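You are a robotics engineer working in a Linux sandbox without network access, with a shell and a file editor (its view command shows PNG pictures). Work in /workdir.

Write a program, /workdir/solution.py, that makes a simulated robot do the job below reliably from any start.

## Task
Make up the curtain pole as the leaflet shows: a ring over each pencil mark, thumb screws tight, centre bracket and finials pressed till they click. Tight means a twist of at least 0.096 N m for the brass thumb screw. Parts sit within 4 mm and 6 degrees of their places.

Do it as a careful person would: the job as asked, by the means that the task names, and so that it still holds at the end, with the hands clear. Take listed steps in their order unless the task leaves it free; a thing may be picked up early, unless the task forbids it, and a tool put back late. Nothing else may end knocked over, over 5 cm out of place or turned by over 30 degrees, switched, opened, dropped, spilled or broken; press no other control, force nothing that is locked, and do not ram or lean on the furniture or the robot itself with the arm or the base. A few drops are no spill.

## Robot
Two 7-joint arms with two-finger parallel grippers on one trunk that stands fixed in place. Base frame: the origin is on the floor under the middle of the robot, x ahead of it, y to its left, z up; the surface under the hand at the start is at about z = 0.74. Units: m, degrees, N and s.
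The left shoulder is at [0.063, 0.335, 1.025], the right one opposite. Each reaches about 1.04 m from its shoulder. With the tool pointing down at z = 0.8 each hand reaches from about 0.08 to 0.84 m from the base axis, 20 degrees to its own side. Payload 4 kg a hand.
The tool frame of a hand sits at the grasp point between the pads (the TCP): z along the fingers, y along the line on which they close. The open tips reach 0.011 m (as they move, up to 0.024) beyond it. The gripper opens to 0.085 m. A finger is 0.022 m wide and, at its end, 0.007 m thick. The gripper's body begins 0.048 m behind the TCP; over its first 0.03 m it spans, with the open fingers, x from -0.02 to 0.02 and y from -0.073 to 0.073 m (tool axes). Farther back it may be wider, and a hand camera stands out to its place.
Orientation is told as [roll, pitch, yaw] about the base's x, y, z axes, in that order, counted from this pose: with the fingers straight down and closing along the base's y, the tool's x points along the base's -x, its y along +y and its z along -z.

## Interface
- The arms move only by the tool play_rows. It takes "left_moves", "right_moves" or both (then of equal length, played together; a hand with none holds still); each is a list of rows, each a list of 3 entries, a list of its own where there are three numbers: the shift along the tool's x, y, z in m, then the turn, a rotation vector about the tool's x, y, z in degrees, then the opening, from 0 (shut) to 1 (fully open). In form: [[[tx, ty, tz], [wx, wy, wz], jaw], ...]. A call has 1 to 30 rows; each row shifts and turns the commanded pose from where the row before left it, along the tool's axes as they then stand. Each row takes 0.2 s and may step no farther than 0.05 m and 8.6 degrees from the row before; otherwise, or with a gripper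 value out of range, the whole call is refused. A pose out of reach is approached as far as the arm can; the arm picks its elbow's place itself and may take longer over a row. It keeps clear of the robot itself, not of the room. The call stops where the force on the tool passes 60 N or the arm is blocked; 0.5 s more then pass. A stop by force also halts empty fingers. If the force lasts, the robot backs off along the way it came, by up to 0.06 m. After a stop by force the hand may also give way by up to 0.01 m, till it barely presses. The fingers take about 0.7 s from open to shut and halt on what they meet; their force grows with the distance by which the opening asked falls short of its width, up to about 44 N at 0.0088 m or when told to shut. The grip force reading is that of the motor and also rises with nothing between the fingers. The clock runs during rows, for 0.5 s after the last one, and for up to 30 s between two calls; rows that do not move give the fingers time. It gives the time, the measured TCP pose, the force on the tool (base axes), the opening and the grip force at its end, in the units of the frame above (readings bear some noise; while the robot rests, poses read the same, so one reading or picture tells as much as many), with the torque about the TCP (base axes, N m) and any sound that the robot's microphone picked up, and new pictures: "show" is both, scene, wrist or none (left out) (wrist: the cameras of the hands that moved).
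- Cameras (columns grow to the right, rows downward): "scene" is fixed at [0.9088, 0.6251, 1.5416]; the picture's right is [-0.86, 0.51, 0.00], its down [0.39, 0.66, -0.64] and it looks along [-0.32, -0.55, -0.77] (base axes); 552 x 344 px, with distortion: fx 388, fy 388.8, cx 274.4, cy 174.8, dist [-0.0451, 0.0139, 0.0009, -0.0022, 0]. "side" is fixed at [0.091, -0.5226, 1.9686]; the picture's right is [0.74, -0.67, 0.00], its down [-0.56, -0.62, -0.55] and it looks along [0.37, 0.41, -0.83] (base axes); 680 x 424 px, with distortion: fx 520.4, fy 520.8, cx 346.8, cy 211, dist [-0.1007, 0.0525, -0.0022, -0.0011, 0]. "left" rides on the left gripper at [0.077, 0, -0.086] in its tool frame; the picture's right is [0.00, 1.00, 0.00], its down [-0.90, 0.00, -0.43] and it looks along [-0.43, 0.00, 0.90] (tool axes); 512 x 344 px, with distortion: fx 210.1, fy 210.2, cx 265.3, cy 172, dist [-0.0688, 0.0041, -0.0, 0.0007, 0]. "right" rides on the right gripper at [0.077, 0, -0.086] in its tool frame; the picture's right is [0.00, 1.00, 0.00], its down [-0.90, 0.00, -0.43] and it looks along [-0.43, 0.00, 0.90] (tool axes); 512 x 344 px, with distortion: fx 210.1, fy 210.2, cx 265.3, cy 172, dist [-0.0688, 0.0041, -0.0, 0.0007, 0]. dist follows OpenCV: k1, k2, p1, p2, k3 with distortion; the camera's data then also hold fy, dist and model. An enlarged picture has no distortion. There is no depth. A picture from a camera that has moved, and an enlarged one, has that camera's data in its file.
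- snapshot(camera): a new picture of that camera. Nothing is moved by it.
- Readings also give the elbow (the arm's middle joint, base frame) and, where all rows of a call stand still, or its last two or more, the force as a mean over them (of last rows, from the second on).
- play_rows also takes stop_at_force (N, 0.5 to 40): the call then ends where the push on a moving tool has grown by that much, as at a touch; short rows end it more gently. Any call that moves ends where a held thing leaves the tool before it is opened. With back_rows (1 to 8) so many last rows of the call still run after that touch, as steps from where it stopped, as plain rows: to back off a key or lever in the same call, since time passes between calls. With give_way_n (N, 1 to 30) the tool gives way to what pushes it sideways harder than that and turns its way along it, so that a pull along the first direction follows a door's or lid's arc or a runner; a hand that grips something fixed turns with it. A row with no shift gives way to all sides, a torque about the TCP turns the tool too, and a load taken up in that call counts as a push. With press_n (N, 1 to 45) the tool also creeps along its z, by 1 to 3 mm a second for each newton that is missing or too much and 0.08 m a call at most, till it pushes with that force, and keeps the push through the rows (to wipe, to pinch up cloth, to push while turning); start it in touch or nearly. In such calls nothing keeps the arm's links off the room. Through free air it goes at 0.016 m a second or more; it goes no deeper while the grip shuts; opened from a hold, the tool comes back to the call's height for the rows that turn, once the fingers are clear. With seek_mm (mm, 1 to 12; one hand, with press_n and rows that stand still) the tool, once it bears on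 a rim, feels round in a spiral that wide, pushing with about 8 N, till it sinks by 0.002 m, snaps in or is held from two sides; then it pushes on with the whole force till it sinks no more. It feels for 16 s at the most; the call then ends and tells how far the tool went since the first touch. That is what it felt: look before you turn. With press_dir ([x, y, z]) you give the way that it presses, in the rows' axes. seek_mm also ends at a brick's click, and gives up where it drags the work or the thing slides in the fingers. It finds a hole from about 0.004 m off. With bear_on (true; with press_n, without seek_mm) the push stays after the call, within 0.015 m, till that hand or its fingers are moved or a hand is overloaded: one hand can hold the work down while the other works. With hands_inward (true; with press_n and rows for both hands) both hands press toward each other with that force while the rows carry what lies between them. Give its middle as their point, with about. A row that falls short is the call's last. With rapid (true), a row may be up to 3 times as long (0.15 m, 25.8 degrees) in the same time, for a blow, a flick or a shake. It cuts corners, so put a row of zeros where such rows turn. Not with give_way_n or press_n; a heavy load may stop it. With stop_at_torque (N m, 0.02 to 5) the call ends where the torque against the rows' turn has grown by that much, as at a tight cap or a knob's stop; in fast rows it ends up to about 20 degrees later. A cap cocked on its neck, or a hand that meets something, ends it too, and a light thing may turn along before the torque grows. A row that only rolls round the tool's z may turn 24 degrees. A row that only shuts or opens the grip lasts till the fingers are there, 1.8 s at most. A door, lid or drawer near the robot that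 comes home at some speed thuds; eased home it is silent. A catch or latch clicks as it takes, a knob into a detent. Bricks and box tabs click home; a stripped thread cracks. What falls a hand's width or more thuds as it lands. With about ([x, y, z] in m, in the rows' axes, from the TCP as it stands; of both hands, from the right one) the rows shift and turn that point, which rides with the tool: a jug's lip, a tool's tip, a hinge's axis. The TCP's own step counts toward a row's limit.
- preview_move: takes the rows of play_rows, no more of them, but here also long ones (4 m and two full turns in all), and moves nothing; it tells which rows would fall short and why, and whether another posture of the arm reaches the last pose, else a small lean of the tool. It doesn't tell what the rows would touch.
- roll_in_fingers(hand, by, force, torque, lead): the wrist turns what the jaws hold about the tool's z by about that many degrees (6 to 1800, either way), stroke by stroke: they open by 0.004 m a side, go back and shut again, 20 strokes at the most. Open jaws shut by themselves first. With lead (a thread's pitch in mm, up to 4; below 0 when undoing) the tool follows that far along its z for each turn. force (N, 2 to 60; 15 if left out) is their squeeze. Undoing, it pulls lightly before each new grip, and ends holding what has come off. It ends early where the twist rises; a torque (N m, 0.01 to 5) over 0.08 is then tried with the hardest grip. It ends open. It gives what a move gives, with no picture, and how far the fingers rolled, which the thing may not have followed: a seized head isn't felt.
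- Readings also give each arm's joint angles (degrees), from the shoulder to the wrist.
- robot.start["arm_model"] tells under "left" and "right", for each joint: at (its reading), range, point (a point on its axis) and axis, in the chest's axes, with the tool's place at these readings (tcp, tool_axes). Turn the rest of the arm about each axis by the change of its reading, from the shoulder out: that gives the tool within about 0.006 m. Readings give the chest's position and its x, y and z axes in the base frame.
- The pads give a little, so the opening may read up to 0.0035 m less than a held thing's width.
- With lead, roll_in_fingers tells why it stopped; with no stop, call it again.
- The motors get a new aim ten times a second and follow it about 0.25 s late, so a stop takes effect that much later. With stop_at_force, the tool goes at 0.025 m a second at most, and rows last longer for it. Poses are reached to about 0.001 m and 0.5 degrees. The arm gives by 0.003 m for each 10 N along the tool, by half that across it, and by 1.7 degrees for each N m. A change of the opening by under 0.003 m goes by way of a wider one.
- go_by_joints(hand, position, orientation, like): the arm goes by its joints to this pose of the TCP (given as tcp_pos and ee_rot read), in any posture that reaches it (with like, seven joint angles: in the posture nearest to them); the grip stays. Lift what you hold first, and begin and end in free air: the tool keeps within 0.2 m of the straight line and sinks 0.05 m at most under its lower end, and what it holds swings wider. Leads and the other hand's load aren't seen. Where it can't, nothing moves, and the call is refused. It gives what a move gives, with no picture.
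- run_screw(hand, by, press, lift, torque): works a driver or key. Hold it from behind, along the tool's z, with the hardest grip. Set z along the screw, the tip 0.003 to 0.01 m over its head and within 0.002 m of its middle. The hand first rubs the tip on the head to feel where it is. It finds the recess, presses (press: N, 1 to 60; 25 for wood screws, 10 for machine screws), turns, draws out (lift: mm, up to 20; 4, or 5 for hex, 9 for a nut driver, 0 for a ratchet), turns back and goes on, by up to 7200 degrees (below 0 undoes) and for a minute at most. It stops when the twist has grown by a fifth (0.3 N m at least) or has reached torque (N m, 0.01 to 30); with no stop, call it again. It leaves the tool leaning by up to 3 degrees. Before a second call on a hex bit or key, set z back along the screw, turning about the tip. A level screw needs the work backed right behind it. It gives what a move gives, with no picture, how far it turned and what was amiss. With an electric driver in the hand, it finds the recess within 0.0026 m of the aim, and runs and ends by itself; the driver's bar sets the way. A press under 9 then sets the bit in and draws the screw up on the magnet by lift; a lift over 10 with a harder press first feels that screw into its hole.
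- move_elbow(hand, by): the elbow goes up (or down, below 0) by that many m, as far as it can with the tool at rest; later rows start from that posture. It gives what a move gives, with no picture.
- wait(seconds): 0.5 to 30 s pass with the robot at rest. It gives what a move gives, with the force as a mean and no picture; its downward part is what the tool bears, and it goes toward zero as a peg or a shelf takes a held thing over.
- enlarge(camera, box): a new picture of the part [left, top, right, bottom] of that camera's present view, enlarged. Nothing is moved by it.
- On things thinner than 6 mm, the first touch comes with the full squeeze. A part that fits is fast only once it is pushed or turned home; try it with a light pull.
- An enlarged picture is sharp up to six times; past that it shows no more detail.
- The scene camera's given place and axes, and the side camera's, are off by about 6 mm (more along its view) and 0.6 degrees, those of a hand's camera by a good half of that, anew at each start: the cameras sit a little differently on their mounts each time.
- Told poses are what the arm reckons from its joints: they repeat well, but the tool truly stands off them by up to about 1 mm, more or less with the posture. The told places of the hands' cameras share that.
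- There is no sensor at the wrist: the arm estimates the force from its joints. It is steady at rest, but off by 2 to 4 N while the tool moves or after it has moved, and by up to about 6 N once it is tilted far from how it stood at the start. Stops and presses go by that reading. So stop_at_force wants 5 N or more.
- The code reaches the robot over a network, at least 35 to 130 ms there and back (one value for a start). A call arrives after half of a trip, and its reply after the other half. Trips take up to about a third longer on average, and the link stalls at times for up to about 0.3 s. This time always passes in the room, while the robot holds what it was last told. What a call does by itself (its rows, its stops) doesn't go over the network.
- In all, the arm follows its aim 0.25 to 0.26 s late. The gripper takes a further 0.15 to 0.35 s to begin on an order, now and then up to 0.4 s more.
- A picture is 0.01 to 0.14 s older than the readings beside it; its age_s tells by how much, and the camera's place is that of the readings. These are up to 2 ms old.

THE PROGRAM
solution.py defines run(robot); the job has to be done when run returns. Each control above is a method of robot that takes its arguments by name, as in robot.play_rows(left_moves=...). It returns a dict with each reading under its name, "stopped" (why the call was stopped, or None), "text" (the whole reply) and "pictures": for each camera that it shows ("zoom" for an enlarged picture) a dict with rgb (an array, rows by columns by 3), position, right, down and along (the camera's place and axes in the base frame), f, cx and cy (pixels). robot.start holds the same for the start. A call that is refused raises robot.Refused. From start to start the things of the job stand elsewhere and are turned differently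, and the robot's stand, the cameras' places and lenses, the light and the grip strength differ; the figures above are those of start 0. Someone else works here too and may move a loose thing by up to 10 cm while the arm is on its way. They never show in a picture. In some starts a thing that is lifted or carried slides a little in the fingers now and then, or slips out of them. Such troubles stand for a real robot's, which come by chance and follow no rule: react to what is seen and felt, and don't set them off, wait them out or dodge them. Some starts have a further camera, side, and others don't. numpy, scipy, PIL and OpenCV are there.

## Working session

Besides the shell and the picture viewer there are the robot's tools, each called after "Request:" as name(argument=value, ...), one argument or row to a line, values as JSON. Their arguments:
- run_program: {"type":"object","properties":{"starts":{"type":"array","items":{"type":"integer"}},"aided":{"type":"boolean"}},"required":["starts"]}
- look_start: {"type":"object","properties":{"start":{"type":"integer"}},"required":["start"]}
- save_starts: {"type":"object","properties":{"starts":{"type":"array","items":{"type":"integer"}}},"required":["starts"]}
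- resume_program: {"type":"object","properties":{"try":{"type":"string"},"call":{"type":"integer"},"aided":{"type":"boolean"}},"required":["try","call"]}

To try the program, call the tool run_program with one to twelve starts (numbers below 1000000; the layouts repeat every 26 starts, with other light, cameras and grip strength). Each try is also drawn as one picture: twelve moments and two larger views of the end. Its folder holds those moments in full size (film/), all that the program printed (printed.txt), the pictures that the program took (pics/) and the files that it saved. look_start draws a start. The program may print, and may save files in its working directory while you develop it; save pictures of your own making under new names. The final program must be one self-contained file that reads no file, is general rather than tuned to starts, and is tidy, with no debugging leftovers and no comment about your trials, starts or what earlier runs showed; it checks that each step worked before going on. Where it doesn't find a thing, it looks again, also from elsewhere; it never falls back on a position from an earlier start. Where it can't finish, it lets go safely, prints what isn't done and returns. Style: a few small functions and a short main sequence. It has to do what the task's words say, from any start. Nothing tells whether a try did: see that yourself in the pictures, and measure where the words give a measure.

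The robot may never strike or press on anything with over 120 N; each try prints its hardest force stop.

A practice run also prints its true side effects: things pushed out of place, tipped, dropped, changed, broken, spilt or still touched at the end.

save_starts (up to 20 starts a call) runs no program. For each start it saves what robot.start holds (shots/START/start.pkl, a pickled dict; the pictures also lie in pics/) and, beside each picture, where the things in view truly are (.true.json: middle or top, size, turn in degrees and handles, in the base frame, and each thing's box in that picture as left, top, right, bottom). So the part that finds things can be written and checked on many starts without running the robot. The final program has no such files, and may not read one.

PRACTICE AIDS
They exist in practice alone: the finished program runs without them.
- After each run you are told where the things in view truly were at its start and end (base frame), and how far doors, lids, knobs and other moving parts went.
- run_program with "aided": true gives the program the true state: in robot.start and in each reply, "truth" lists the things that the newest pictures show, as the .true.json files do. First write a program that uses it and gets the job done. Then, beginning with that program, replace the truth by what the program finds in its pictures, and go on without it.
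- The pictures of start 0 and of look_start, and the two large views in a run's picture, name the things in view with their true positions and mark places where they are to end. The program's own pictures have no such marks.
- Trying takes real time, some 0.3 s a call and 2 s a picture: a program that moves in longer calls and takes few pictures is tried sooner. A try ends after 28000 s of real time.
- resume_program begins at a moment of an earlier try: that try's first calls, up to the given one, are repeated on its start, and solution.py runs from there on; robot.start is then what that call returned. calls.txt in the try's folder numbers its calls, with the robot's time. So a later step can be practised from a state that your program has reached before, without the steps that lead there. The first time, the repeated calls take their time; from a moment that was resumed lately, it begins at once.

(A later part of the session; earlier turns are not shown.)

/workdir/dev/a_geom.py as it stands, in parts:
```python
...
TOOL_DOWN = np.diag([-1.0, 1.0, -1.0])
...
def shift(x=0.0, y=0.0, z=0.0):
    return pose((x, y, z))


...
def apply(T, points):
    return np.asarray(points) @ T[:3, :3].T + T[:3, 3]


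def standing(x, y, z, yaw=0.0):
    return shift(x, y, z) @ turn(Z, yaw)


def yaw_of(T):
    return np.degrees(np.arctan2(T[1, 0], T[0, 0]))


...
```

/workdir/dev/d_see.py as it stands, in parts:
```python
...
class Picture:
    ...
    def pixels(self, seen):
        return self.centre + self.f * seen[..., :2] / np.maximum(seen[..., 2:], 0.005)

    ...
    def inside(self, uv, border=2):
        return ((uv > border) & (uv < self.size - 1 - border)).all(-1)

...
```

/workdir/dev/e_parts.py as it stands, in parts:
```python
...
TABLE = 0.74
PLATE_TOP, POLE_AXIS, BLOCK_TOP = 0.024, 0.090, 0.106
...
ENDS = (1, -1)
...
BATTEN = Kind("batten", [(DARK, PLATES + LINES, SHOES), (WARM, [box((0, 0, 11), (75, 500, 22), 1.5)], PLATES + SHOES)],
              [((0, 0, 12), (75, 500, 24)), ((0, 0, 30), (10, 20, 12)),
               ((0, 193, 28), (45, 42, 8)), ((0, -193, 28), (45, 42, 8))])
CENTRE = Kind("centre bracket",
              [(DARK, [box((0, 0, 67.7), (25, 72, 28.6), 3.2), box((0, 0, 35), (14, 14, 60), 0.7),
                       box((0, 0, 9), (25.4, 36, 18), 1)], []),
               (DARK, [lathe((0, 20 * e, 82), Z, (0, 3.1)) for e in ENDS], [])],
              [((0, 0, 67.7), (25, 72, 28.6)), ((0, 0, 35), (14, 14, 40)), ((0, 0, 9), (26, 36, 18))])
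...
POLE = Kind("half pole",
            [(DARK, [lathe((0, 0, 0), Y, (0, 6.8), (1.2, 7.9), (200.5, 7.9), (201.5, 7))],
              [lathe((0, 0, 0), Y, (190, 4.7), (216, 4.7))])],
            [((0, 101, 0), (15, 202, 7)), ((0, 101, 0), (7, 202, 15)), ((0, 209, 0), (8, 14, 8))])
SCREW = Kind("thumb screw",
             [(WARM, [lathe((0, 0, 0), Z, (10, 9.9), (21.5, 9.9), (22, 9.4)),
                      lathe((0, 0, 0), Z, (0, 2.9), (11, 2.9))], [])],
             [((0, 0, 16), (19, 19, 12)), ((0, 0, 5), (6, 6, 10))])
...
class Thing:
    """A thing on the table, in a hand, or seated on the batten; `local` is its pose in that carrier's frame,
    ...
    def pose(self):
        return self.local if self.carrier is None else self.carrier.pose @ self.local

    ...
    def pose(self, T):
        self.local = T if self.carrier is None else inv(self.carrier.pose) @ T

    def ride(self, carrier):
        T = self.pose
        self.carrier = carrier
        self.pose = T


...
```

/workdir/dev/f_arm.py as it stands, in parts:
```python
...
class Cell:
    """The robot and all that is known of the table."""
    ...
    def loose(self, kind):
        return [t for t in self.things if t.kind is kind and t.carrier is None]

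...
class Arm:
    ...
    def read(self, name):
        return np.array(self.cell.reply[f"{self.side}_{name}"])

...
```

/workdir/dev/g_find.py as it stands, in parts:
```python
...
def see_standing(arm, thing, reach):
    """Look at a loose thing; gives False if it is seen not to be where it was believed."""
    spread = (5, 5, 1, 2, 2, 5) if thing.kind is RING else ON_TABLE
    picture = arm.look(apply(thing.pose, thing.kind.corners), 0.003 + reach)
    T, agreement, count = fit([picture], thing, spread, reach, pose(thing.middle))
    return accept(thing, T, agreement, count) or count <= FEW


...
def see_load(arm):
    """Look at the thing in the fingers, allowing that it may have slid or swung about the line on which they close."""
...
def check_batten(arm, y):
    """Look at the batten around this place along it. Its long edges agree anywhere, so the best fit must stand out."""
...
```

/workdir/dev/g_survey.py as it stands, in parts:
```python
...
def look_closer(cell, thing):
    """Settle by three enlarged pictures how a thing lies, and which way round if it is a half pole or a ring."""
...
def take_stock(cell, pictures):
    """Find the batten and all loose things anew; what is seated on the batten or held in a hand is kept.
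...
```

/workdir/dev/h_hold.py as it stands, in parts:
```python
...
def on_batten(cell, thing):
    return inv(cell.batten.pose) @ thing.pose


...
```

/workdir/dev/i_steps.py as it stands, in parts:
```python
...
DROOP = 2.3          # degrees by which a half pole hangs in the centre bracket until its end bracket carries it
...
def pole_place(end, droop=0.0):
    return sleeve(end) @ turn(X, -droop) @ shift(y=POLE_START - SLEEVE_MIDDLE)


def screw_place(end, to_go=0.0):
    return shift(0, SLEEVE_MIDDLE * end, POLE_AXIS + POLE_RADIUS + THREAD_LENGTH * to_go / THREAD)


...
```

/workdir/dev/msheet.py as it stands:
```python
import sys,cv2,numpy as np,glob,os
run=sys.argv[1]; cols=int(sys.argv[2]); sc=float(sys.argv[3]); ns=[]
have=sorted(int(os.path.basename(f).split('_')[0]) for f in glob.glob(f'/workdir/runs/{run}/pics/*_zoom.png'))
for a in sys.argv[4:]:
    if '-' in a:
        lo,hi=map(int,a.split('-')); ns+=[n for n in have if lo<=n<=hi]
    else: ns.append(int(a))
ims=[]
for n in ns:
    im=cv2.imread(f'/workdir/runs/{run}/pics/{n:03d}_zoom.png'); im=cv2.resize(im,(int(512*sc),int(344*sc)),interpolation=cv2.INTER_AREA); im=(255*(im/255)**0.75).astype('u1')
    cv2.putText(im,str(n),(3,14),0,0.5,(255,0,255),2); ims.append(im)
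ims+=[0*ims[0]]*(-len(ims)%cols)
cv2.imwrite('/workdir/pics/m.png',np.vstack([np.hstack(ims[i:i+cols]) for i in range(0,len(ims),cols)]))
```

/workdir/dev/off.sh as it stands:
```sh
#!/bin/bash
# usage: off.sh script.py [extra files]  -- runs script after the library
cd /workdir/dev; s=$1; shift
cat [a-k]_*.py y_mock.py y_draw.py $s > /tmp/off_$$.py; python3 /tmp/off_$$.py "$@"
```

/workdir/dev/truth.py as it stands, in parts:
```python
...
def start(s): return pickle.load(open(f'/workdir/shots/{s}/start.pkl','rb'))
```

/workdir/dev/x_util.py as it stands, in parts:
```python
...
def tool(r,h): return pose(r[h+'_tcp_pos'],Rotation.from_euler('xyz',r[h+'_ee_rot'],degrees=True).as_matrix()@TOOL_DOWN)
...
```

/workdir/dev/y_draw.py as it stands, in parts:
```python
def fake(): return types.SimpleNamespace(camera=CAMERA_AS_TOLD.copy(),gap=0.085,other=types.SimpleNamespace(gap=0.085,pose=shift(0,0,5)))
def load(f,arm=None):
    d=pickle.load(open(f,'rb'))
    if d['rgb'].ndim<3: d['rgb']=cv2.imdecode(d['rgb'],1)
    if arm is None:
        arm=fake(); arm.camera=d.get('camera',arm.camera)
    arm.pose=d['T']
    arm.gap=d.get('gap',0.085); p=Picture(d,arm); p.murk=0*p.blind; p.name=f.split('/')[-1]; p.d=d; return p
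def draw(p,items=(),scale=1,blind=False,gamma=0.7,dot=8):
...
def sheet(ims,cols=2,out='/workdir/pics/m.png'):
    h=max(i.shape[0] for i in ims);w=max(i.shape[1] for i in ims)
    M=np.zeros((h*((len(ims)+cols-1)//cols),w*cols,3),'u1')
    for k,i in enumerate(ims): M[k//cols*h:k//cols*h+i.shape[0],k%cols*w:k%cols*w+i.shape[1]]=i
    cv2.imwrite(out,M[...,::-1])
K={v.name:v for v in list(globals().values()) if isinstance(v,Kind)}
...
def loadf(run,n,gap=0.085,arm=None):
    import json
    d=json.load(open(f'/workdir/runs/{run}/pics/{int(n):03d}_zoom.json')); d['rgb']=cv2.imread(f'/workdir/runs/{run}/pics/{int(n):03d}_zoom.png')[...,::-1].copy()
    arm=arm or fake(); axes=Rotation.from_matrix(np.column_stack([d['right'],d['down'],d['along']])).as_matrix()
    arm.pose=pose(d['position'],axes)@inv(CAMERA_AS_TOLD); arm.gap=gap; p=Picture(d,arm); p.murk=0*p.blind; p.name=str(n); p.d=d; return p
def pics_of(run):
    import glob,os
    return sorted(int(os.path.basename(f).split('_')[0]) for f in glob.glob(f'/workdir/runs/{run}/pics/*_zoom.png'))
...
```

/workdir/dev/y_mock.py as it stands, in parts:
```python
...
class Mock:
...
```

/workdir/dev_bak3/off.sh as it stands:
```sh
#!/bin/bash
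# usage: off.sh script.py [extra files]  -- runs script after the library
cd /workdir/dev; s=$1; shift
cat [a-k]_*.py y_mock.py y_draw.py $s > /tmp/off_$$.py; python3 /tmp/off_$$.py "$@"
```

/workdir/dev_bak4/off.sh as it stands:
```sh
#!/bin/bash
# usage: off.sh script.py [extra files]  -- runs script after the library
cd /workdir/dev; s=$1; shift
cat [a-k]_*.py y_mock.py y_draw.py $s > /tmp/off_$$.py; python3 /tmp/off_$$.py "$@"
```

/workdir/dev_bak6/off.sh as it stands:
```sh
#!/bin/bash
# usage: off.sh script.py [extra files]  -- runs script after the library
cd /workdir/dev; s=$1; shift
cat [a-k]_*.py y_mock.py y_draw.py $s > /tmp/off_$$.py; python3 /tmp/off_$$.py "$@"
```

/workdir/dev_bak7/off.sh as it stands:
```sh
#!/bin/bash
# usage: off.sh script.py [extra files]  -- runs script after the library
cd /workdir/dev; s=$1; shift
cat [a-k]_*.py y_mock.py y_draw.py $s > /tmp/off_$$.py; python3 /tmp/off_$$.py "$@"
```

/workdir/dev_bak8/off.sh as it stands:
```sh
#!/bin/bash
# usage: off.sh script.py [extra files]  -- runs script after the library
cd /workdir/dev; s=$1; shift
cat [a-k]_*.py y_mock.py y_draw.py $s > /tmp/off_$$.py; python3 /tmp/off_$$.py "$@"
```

```bash
cd /workdir/dev; cat >> y_draw.py <<'EOF'
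def cell_from(pkl,run):
    import re
    things,cams,table=pickle.load(open(pkl,'rb')); c=Cell(Mock(int(re.findall(r'start(\d+)',run)[0])%26))
    c.things=[Thing(K[k],T) for k,T in things]; c.batten=c.things[0]; c.table=table
    (c.front,c.right),c.left=table.min(0),table[:,1].max()
    for s in cams: c.arms[s].camera=cams[s]
    def get(n,side,gap=0.085):
        a=fake(); a.camera=c.arms[side].camera; p=loadf(run,n,gap,a); p.arm=c.arms[side]; p.arm.pose=p.tool; p.arm.look=lambda *a,**k:p; return p
    return c,get
def seat(c,kind,T):
    t=c.loose(kind)[0]; t.carrier,t.local,t.place=c.batten,T,T; return t
EOF
cat > y_a.txt <<'EOF'
log=lambda *a:None
run='042_start1002'
c,get=cell_from('/tmp/c1002.pkl',run)
seat(c,CENTRE,shift(z=PLATE_TOP)); [seat(c,POLE,pole_place(e,DROOP)) for e in ENDS]; seat(c,SCREW,screw_place(1))
c.batten.pose=standing(0.8045,-0.085,TABLE,-1)
_fit=fit
def fit(p,t,*a,**k):
    r=_fit(p,t,*a,**k); print('      ',t.kind.name,np.round(r[0][:3,3]*1000,1),round(yaw_of(r[0]),2),round(r[1],2),r[2]); return r
ims=[]; arm=c.arms['right']
p=get(396,'right',0.028); check_batten(arm,0.02); ims.append(draw(p,[(BATTEN.layers,c.batten.pose)],dot=12))
s=c.loose(SCREW)[0]
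for n,g in ((402,0.05),(405,0.034),(408,0.0195)):
    p=get(n,'right',g); see_standing(arm,s,0.004)
s.ride(arm); print('local',np.round(s.local[:3,3]*1000,1))
for n in (414,417,422,429):
    print(n); p=get(n,'right',0.0195); print(see_load(arm)); print('local',np.round(s.local[:3,3]*1000,1),np.round(s.pose[:3,2],3)); ims.append(draw(p,[(SCREW.layers,s.pose)],dot=12))
    p=get(n+1,'right',0.0195); check_batten(arm,-0.02); ims.append(draw(p,[(BATTEN.layers,c.batten.pose)],dot=12)); print('on batten',np.round(on_batten(c,s)[:3,3]*1000,1))
p=get(438,'right',0.034); check_batten(arm,0)
sheet(ims,3)
EOF
OMP_NUM_THREADS=1 ./off.sh y_a.txt
```

```text
       batten [808.5 -85.2 740. ] -0.11 1.0 265
       thumb screw [676.   22.1 740. ] 0.11 0.97 104
       thumb screw [675.   21.8 740. ] 0.11 0.77 142
       thumb screw [676.1  21.7 740. ] -0.06 0.76 91
local [-22.7   2.   32.2]
414
       thumb screw [ 806.4 -106.7  890.5] 105.46 0.84 87
       thumb screw [ 808.9 -106.6  889. ] 104.7 0.98 85
True
local [-22.2   1.9  35.1] [-0.087  0.121  0.989]
       batten [806.9 -86.5 740. ] 0.46 0.97 176
on batten [  1.8 -20.1 148.7]
417
       thumb screw [ 806.5 -109.2  849.6] 106.11 0.99 88
       thumb screw [ 807.1 -109.2  849.3] 105.91 1.0 88
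True
local [-22.2   1.9  35.1] [-0.085  0.11   0.99 ]
       batten [807.  -86.6 740. ] 0.51 0.97 189
on batten [ -0.6 -22.7 109.6]
422
       thumb screw [ 807.7 -109.5  848.4] 106.15 0.99 88
       thumb screw [ 808.2 -109.4  847.7] 105.97 0.99 88
True
local [-22.4   1.9  35.3] [-0.083  0.11   0.991]
       batten [807.1 -86.7 740.1] 0.49 0.99 191
on batten [  0.4 -22.8 108.3]
429
       thumb screw [ 807.8 -108.4  850.7] 106.16 1.0 88
       thumb screw [ 808.5 -108.4  850.4] 105.89 1.0 89
True
local [-22.4   1.8  35.4] [-0.084  0.116  0.99 ]
       batten [807.  -86.6 740.1] 0.46 0.97 193
on batten [  0.5 -22.1 110.5]
       batten [807.7 -85.3 740.2] -0.0 1.0 252
```

View /workdir/pics/m.png

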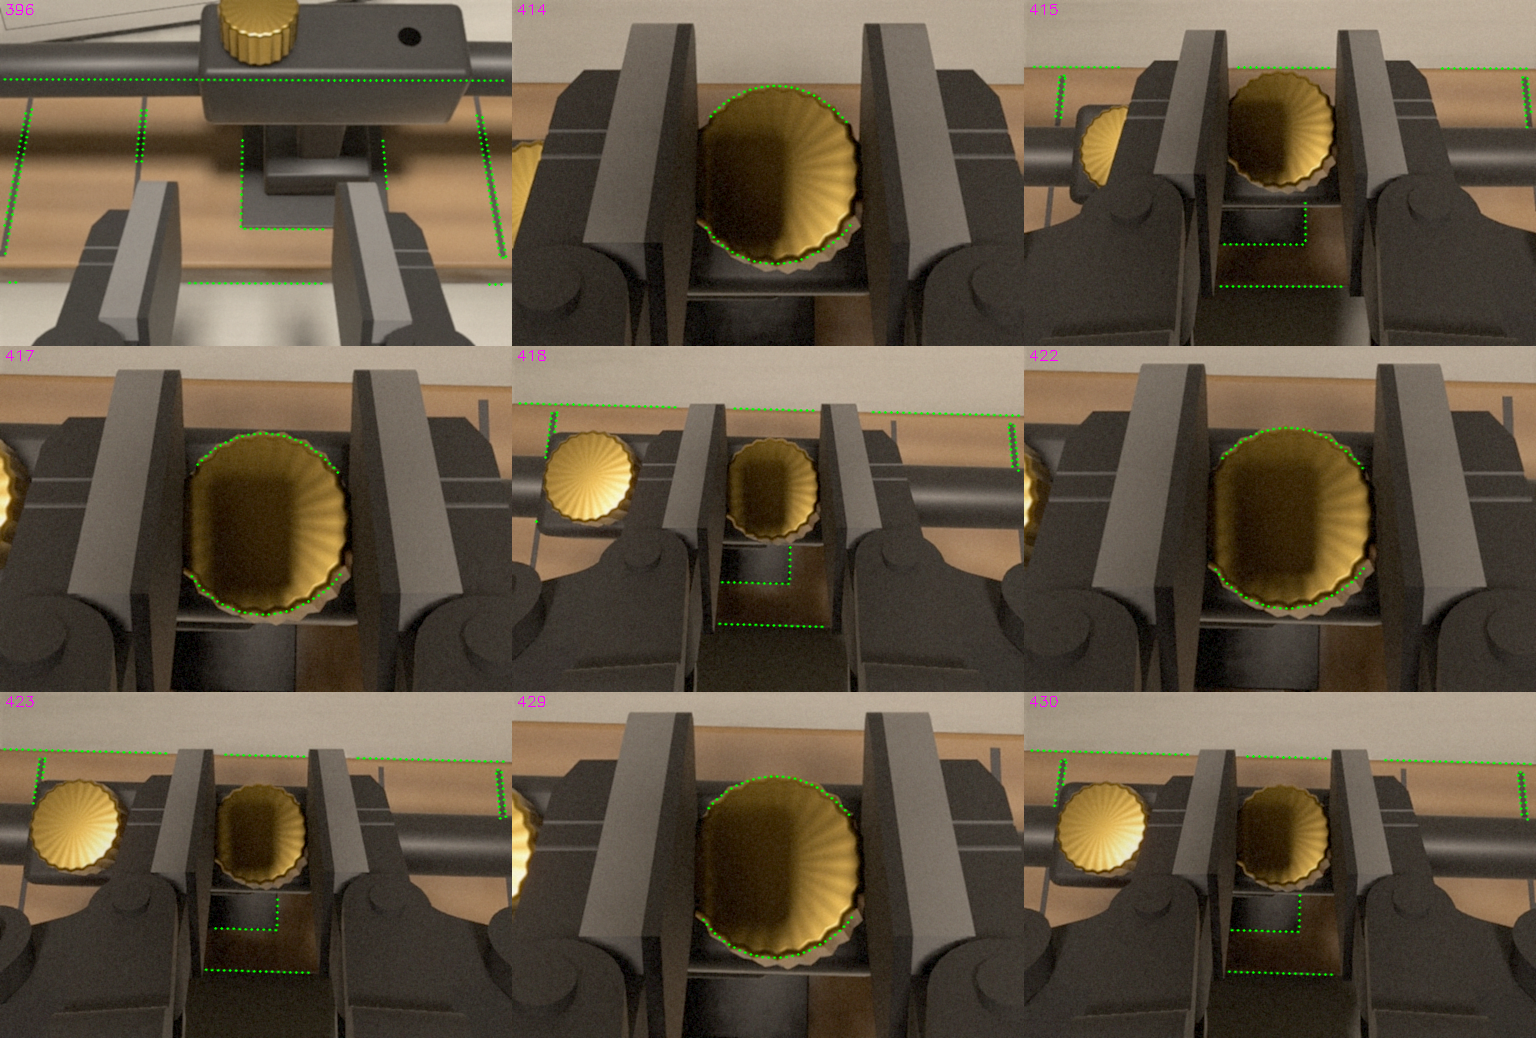

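```bash
cd /workdir/dev; cat > y_a.txt <<'EOF'
run='042_start1002'
for n in pics_of(run):
    if n<611: continue
    p=loadf(run,n)
    if p.tool[2,3]<1.0: print(n,np.round(p.tool[:3,3]*1000).astype(int),np.round(Rotation.from_matrix(p.tool[:3,:3]@TOOL_DOWN).as_euler('xyz',degrees=True)).astype(int),end=' | ')
EOF
./off.sh y_a.txt
```

```text
615 [ 801 -119  875] [   0   35 -154] | 621 [ 801 -120  876] [   0   35 -154] | 627 [ 801 -121  877] [   0   35 -154] | 633 [ 802 -121  876] [   0   35 -154] | 639 [ 802 -121  876] [   0   35 -154] | 645 [ 802 -122  876] [   0   35 -154] | 649 [ 802 -123  876] [   0   35 -154] | 654 [ 804 -124  876] [   0   35 -154] | 659 [ 804 -125  877] [   0   35 -153] | 764 [ 783 -139  924] [   0   35 -125] | 765 [ 783 -139  924] [   0   35 -125] | 875 [625 149 839] [ 0  0 10] | 878 [626 147 769] [ 0  0 10] | 881 [626 147 769] [ 0  0 10] | 886 [616 -56 812] [  0   0 150] | 895 [571 -31 825] [  0 -35 -30] | 898 [604 -50 768] [  0 -35 -30] | 900 [603 -50 767] [  0 -35 -30] | 905 [ 802 -122  920] [   0   55 -105] | 906 [ 802 -122  920] [   0   55 -105] | 908 [ 803 -122  880] [   0   55 -105] | 909 [ 803 -122  880] [   0   55 -105] | 912 [ 803 -122  885] [   0   55 -105] | 913 [ 802 -122  881] [   0   55 -105] | 943 [625 352 809] [   0   55 -150] | 1033 [641 304 826] [  0  45 -90] | 1036 [642 354 776] [  0  45 -90] | 1038 [642 354 776] [  0  45 -90] | 1043 [ 798 -104  928] [   0   45 -180] | 1044 [ 798 -104  929] [   0   45 -180] | 1046 [ 797 -106  891] [  0  45 180] | 1047 [ 797 -106  890] [  0  45 180] | 1053 [ 796 -106  884] [  0  44 179] | 1054 [ 797 -107  895] [  1  45 180] | 1197 [659 361 840] [ 0 10 95] | 1200 [663 347 771] [ 0 10 95] | 1202 [663 347 771] [ 0 10 95] | 1205 [611 -59 812] [ 0 -5  0] | 1215 [ 620 -116  825] [  0 -35  90] | 1218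 [622 -75 767] [  0 -35  90] | 1220 [622 -75 767] [  0 -35  90] | 1334 [546 -63 799] [   0   60 -180] | 1446 [545 -64 799] [   0   60 -180] | 1557 [545 -63 798] [   0   60 -180] | 1670 [548 -83 799] [   0   60 -165] | 
```

```bash
cd /workdir/dev; python3 msheet.py 042_start1002 6 0.5 659 764 765 875 878 881 886 895 898 900 905 906 908 909 912 913 943 1033 1036 1038 1043 1044 1046 1047 1053 1054 1197 1200 1202 1205 1215 1218 1220 1334 1446 1670
```

```text
(no output)
```

View /workdir/pics/m.png

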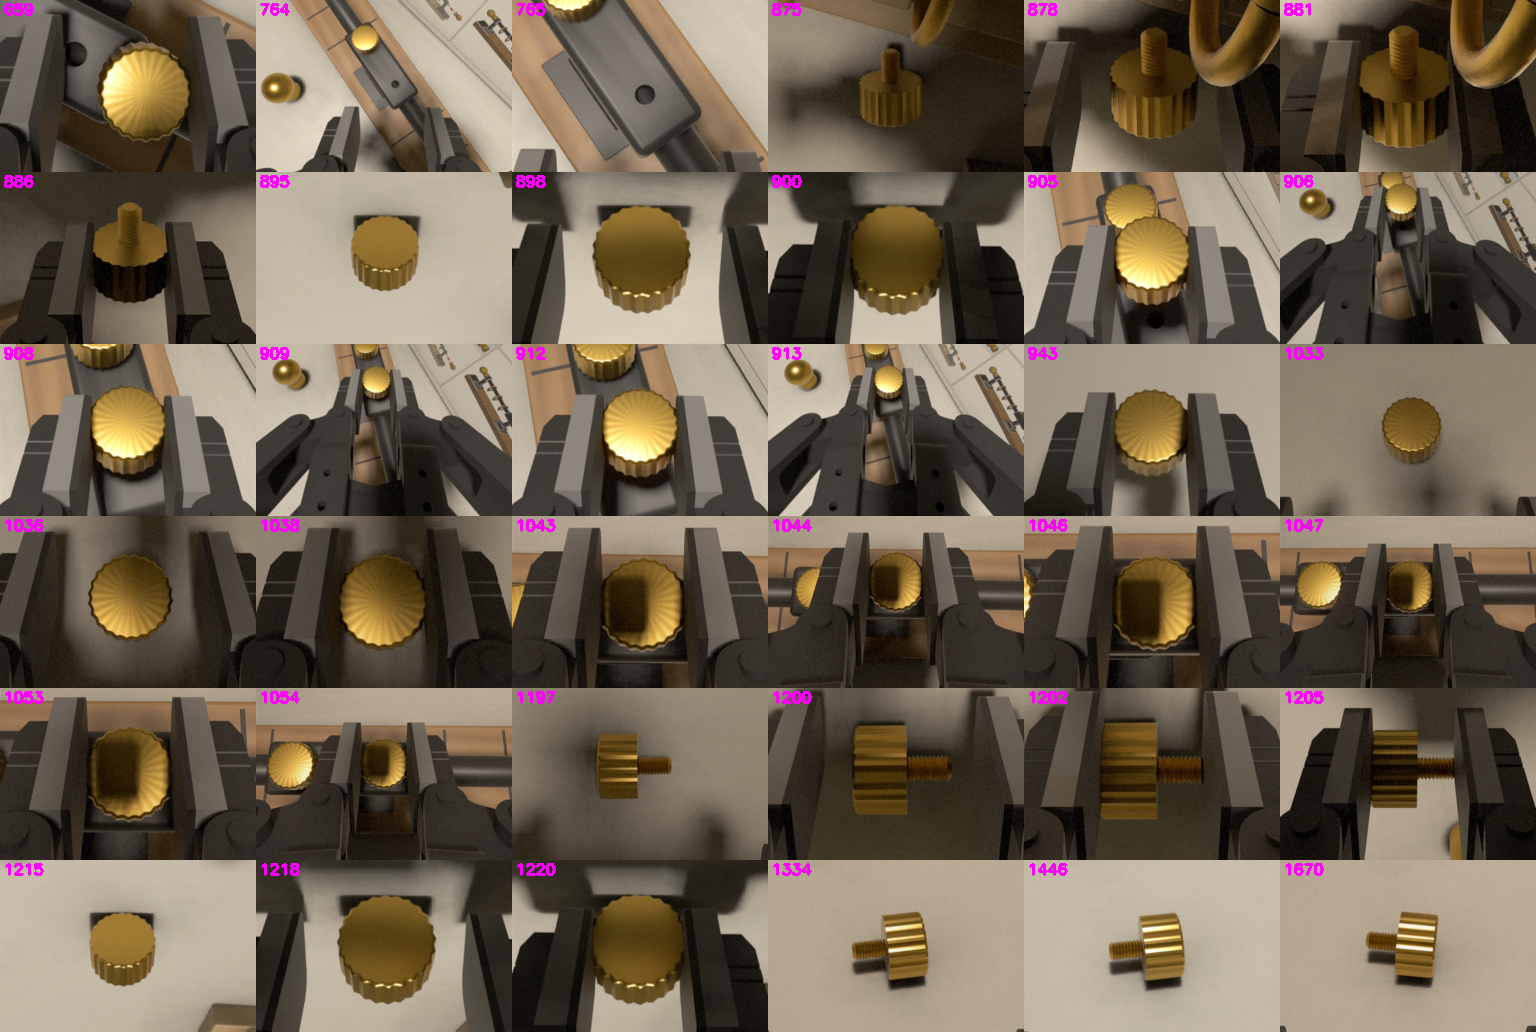

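```bash
cd /workdir/runs; python3 - <<'EOF'
import re,glob
for f in sorted(glob.glob('03[5-9]*/log.txt')+glob.glob('04*/log.txt')):
    L=open(f).read().split('\n')
    for i,l in enumerate(L):
        if 'screw rests' in l:
            calls=[x for x in L[max(0,i-60):i] if x.startswith('  #')]
            z=lambda x:[float(v) for v in re.search(r'\[([-\d. ]+)\] \[',x)[1].split()]
            g=[x for x in calls if re.search(r' g 0\.0(19|20)\d* [1-9]\d',x)]
            rot=lambda x:re.search(r'\] (\[[-\d. ]+\]) F (\[[-\d. ]+\])',x).groups()
            print(f[:12],'vis',round(float(l.split()[-1]),1),'by kin',round((z(calls[-1])[2]-z(g[0])[2]-0.104)*1000,1),z(g[0])[2],rot(g[0])[0],rot(calls[-1]),'stopped' in calls[-1])
EOF
cd ../dev; cat > y_a.txt <<'EOF'
log=lambda *a:print(*a)
run='042_start1002'
c,get=cell_from('/tmp/c1002.pkl',run)
seat(c,CENTRE,shift(z=PLATE_TOP)); [seat(c,POLE,pole_place(e,DROOP)) for e in ENDS]; seat(c,SCREW,screw_place(1))
ns=[n for n in pics_of(run) if 1220<n<=1334]; print(ns)
ps=[get(n,'left' if k<6 else 'right',0.03) for k,n in enumerate(ns[:12])]
take_stock(c,ps); s=c.loose(SCREW)[0]; print(np.round(s.pose,3),len(s.rivals))
for n in ns[12:]:
    p=get(n,'right'); u=p.pixels(apply(p.view,s.middle)); print(n,np.round(u),np.round(p.tool[:3,3],2),p.inside(u))
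pickle.dump((s.pose,s.rivals,c.batten.pose),open('/tmp/s1002.pkl','wb'))
EOF
OMP_NUM_THREADS=1 ./off.sh y_a.txt | grep -vE "False$|askew"
```

```text
035_start238 vis -0.9 by kin 0.1 0.7763 [0.1 44.9 -90.0] ('[0.0 44.1 -146.9]', '[-2.6 -0.5 3.7]') False
035_start238 vis -1.4 by kin -99.0 0.8762 [0.2 35.0 163.3] ('[0.0 35.1 151.9]', '[-2.2 -0.1 2.7]') True
035_start245 vis -1.0 by kin 0.3 0.7761 [-0.1 45.1 -135.0] ('[-0.1 43.9 -166.3]', '[-0.7 -1.3 0.8]') True
035_start245 vis -0.9 by kin -99.9 0.876 [-0.3 34.9 -140.3] ('[-0.1 44.1 179.3]', '[-1.4 -1.9 1.8]') True
035_start252 vis -1.6 by kin 0.1 0.7762 [0.0 45.2 -75.3] ('[-0.2 44.2 -179.7]', '[-1.3 0.1 2.1]') True
035_start252 vis -1.6 by kin -98.3 0.8757 [-0.3 34.8 -153.4] ('[0.3 41.1 -104.8]', '[0.1 -1.1 3.9]') True
035_start257 vis -1.8 by kin -0.7 0.7767 [0.0 45.2 119.7] ('[-0.2 44.4 -164.1]', '[-0.3 3.6 2.2]') False
035_start257 vis 1.4 by kin -1.1 0.7687 [-0.1 -29.9 34.9] ('[0.4 55.2 -118.7]', '[3.4 3.8 -1.1]') True
040_start321 vis -0.2 by kin 0.4 0.7762 [0.2 45.2 -89.5] ('[0.4 44.3 -172.2]', '[-0.6 0.9 3.5]') True
040_start321 vis -0.6 by kin -98.9 0.8755 [0.0 35.3 -146.8] ('[-0.1 44.7 156.6]', '[-1.6 0.3 2.3]') False
040_start332 vis -1.3 by kin 0.2 0.7762 [0.0 45.0 -150.3] ('[0.0 44.2 -160.1]', '[1.3 0.3 2.9]') True
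040_start332 vis 0.7 by kin -102.6 0.8762 [-0.2 34.8 165.8] ('[-0.2 55.6 -100.1]', '[1.3 1.5 3.2]') True
040_start342 vis -0.9 by kin 0.1 0.7765 [0.0 44.9 -90.1] ('[0.1 44.3 -148.4]', '[1.6 -3.2 3.8]') True
040_start342 vis -1.2 by kin -99.0 0.8767 [-0.3 34.8 177.7] ('[0.0 34.9 151.7]', '[0.9 -2.2 4.3]') False
040_start351 vis -0.7 by kin 0.8 0.7764 [0.1 45.0 -75.0] ('[-0.3 41.0 -150.7]', '[2.8 -0.3 2.7]') False
041_start365 vis -1.1 by kin 0.2 0.7766 [0.1 45.1 179.9] ('[0.1 44.1 166.0]', '[0.5 -2.4 4.0]') True
041_start365 vis -0.2 by kin 6.8 0.7714 [-0.3 40.0 169.4] ('[0.5 34.8 166.7]', '[-1.1 -2.7 -0.3]') True
041_start372 vis -0.1 by kin 0.7 0.7766 [-0.1 44.8 120.4] ('[0.0 44.4 -150.8]', '[-2.4 -1.8 0.7]') True
041_start372 vis 0.2 by kin 0.8 0.7761 [0.1 45.0 90.1] ('[0.0 44.8 149.7]', '[-1.7 0.3 -0.8]') True
041_start386 vis -1.1 by kin 0.2 0.7766 [-0.2 45.0 -60.0] ('[-0.5 44.5 -162.1]', '[-1.3 0.0 1.0]') True
041_start386 vis -0.4 by kin 0.2 0.7764 [0.2 44.9 -134.9] ('[-0.1 44.4 -116.6]', '[-1.9 -0.1 1.8]') True
[1225, 1227, 1229, 1231, 1233, 1235, 1238, 1240, 1242, 1244, 1246, 1248, 1251, 1254, 1256, 1258, 1260, 1262, 1264, 1266, 1268, 1270, 1272, 1275, 1278, 1280, 1283, 1286, 1288, 1291, 1293, 1295, 1297, 1300, 1303, 1305, 1307, 1309, 1311, 1314, 1316, 1320, 1323, 1326, 1328, 1334]
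    batten 0.7 [ 0.805 -0.084  0.758] False 0
    ring rack 0.85 [0.568 0.103 0.756] False 0
    slots [0.42, 0.49, 0.44, 0.43, 0.4, 0.44]
    pole cradle 0.77 [ 0.581 -0.2    0.752] False 0
    slots [0.04, 0.04]
    screw block 0.88 [0.67  0.232 0.749] False 0
    end bracket 0.84 [ 0.771 -0.439  0.78 ] True 2
    end bracket 0.79 [ 0.689 -0.219  0.78 ] True 2
    finial 0.78 [ 0.679 -0.447  0.765] False 1
    finial 0.76 [ 0.711 -0.03   0.765] False 1
    thumb screw 0.63 [ 0.622 -0.064  0.751] True 3
[[ 1.    -0.001  0.     0.622]
 [-0.001 -1.    -0.    -0.064]
 [ 0.     0.    -1.     0.762]
 [ 0.     0.     0.     1.   ]] 3
1323 [258. 183.] [0.64 0.09 1.03] True
1326 [256. 177.] [ 0.49 -0.07  1.03] True
1328 [260. 172.] [ 0.58 -0.23  1.03] True
1334 [265. 160.] [ 0.55 -0.06  0.8 ] True
```

```bash
cd /workdir/dev; cat > y_a.txt <<'EOF'
log=lambda *a:print(*a)
run='042_start1002'
c,get=cell_from('/tmp/c1002.pkl',run)
T,rivals,B=pickle.load(open('/tmp/s1002.pkl','rb'))
seat(c,CENTRE,shift(z=PLATE_TOP)); [seat(c,POLE,pole_place(e,DROOP)) for e in ENDS]; seat(c,SCREW,screw_place(1))
s=c.loose(SCREW)[0]; s.pose=T; s.rivals=rivals
ps=[get(1323,'left',0.03),get(1326,'right',0.03),get(1328,'right',0.03)]; it=iter(ps)
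above=lambda *a:types.SimpleNamespace(look=lambda *a:next(it))
_fit=fit; R=[]
def fit(p,t,*a,**k):
    r=_fit(p,t,*a,**k); R.append(r[0]); print('      ',np.round(apply(r[0],t.kind.middle)*1000,1),np.round(r[0][:3,2],2),round(r[1],2),r[2]); return r
look_closer(c,s)
ims=[draw(p,[(SCREW.layers,s.pose)],dot=12) for p in ps]
ims+=[draw(p,[(SCREW.layers,R[1])],dot=12) for p in ps]
p=get(1334,'right',0.05); ims.append(draw(p,[(SCREW.layers,s.pose)],dot=12)); print(see_standing(c.arms['right'],s,0.012)); ims.append(draw(p,[(SCREW.layers,R[-1])],dot=12))
sheet(ims,3)
EOF
OMP_NUM_THREADS=1 ./off.sh y_a.txt
```

```text
       [622.5 -62.4 751. ] [0. 0. 1.] 0.62 165
       [622.4 -61.2 749.9] [ 0.12 -0.99  0.  ] 0.99 190
       [623.3 -65.1 751. ] [-0. -0. -1.] 0.73 162
       [622.8 -65.  753.6] [ 0.04 -0.02 -1.  ] 0.78 162
       [622.7 -63.9 748.6] [-0.05  0.04  1.  ] 0.73 163
       [622.4 -61.2 749.7] [ 0.13 -0.99  0.01] 0.99 190
       [622.8 -65.  753.6] [ 0.04 -0.02 -1.  ] 0.78 162
    CLOSER thumb screw [ 0.6224 -0.0612  0.7499] [0.99 0.12 0.  ] [ 0.12 -0.99  0.  ]
       [619.7 -60.7 749.9] [ 0.12 -0.99  0.  ] 0.86 131
True
```

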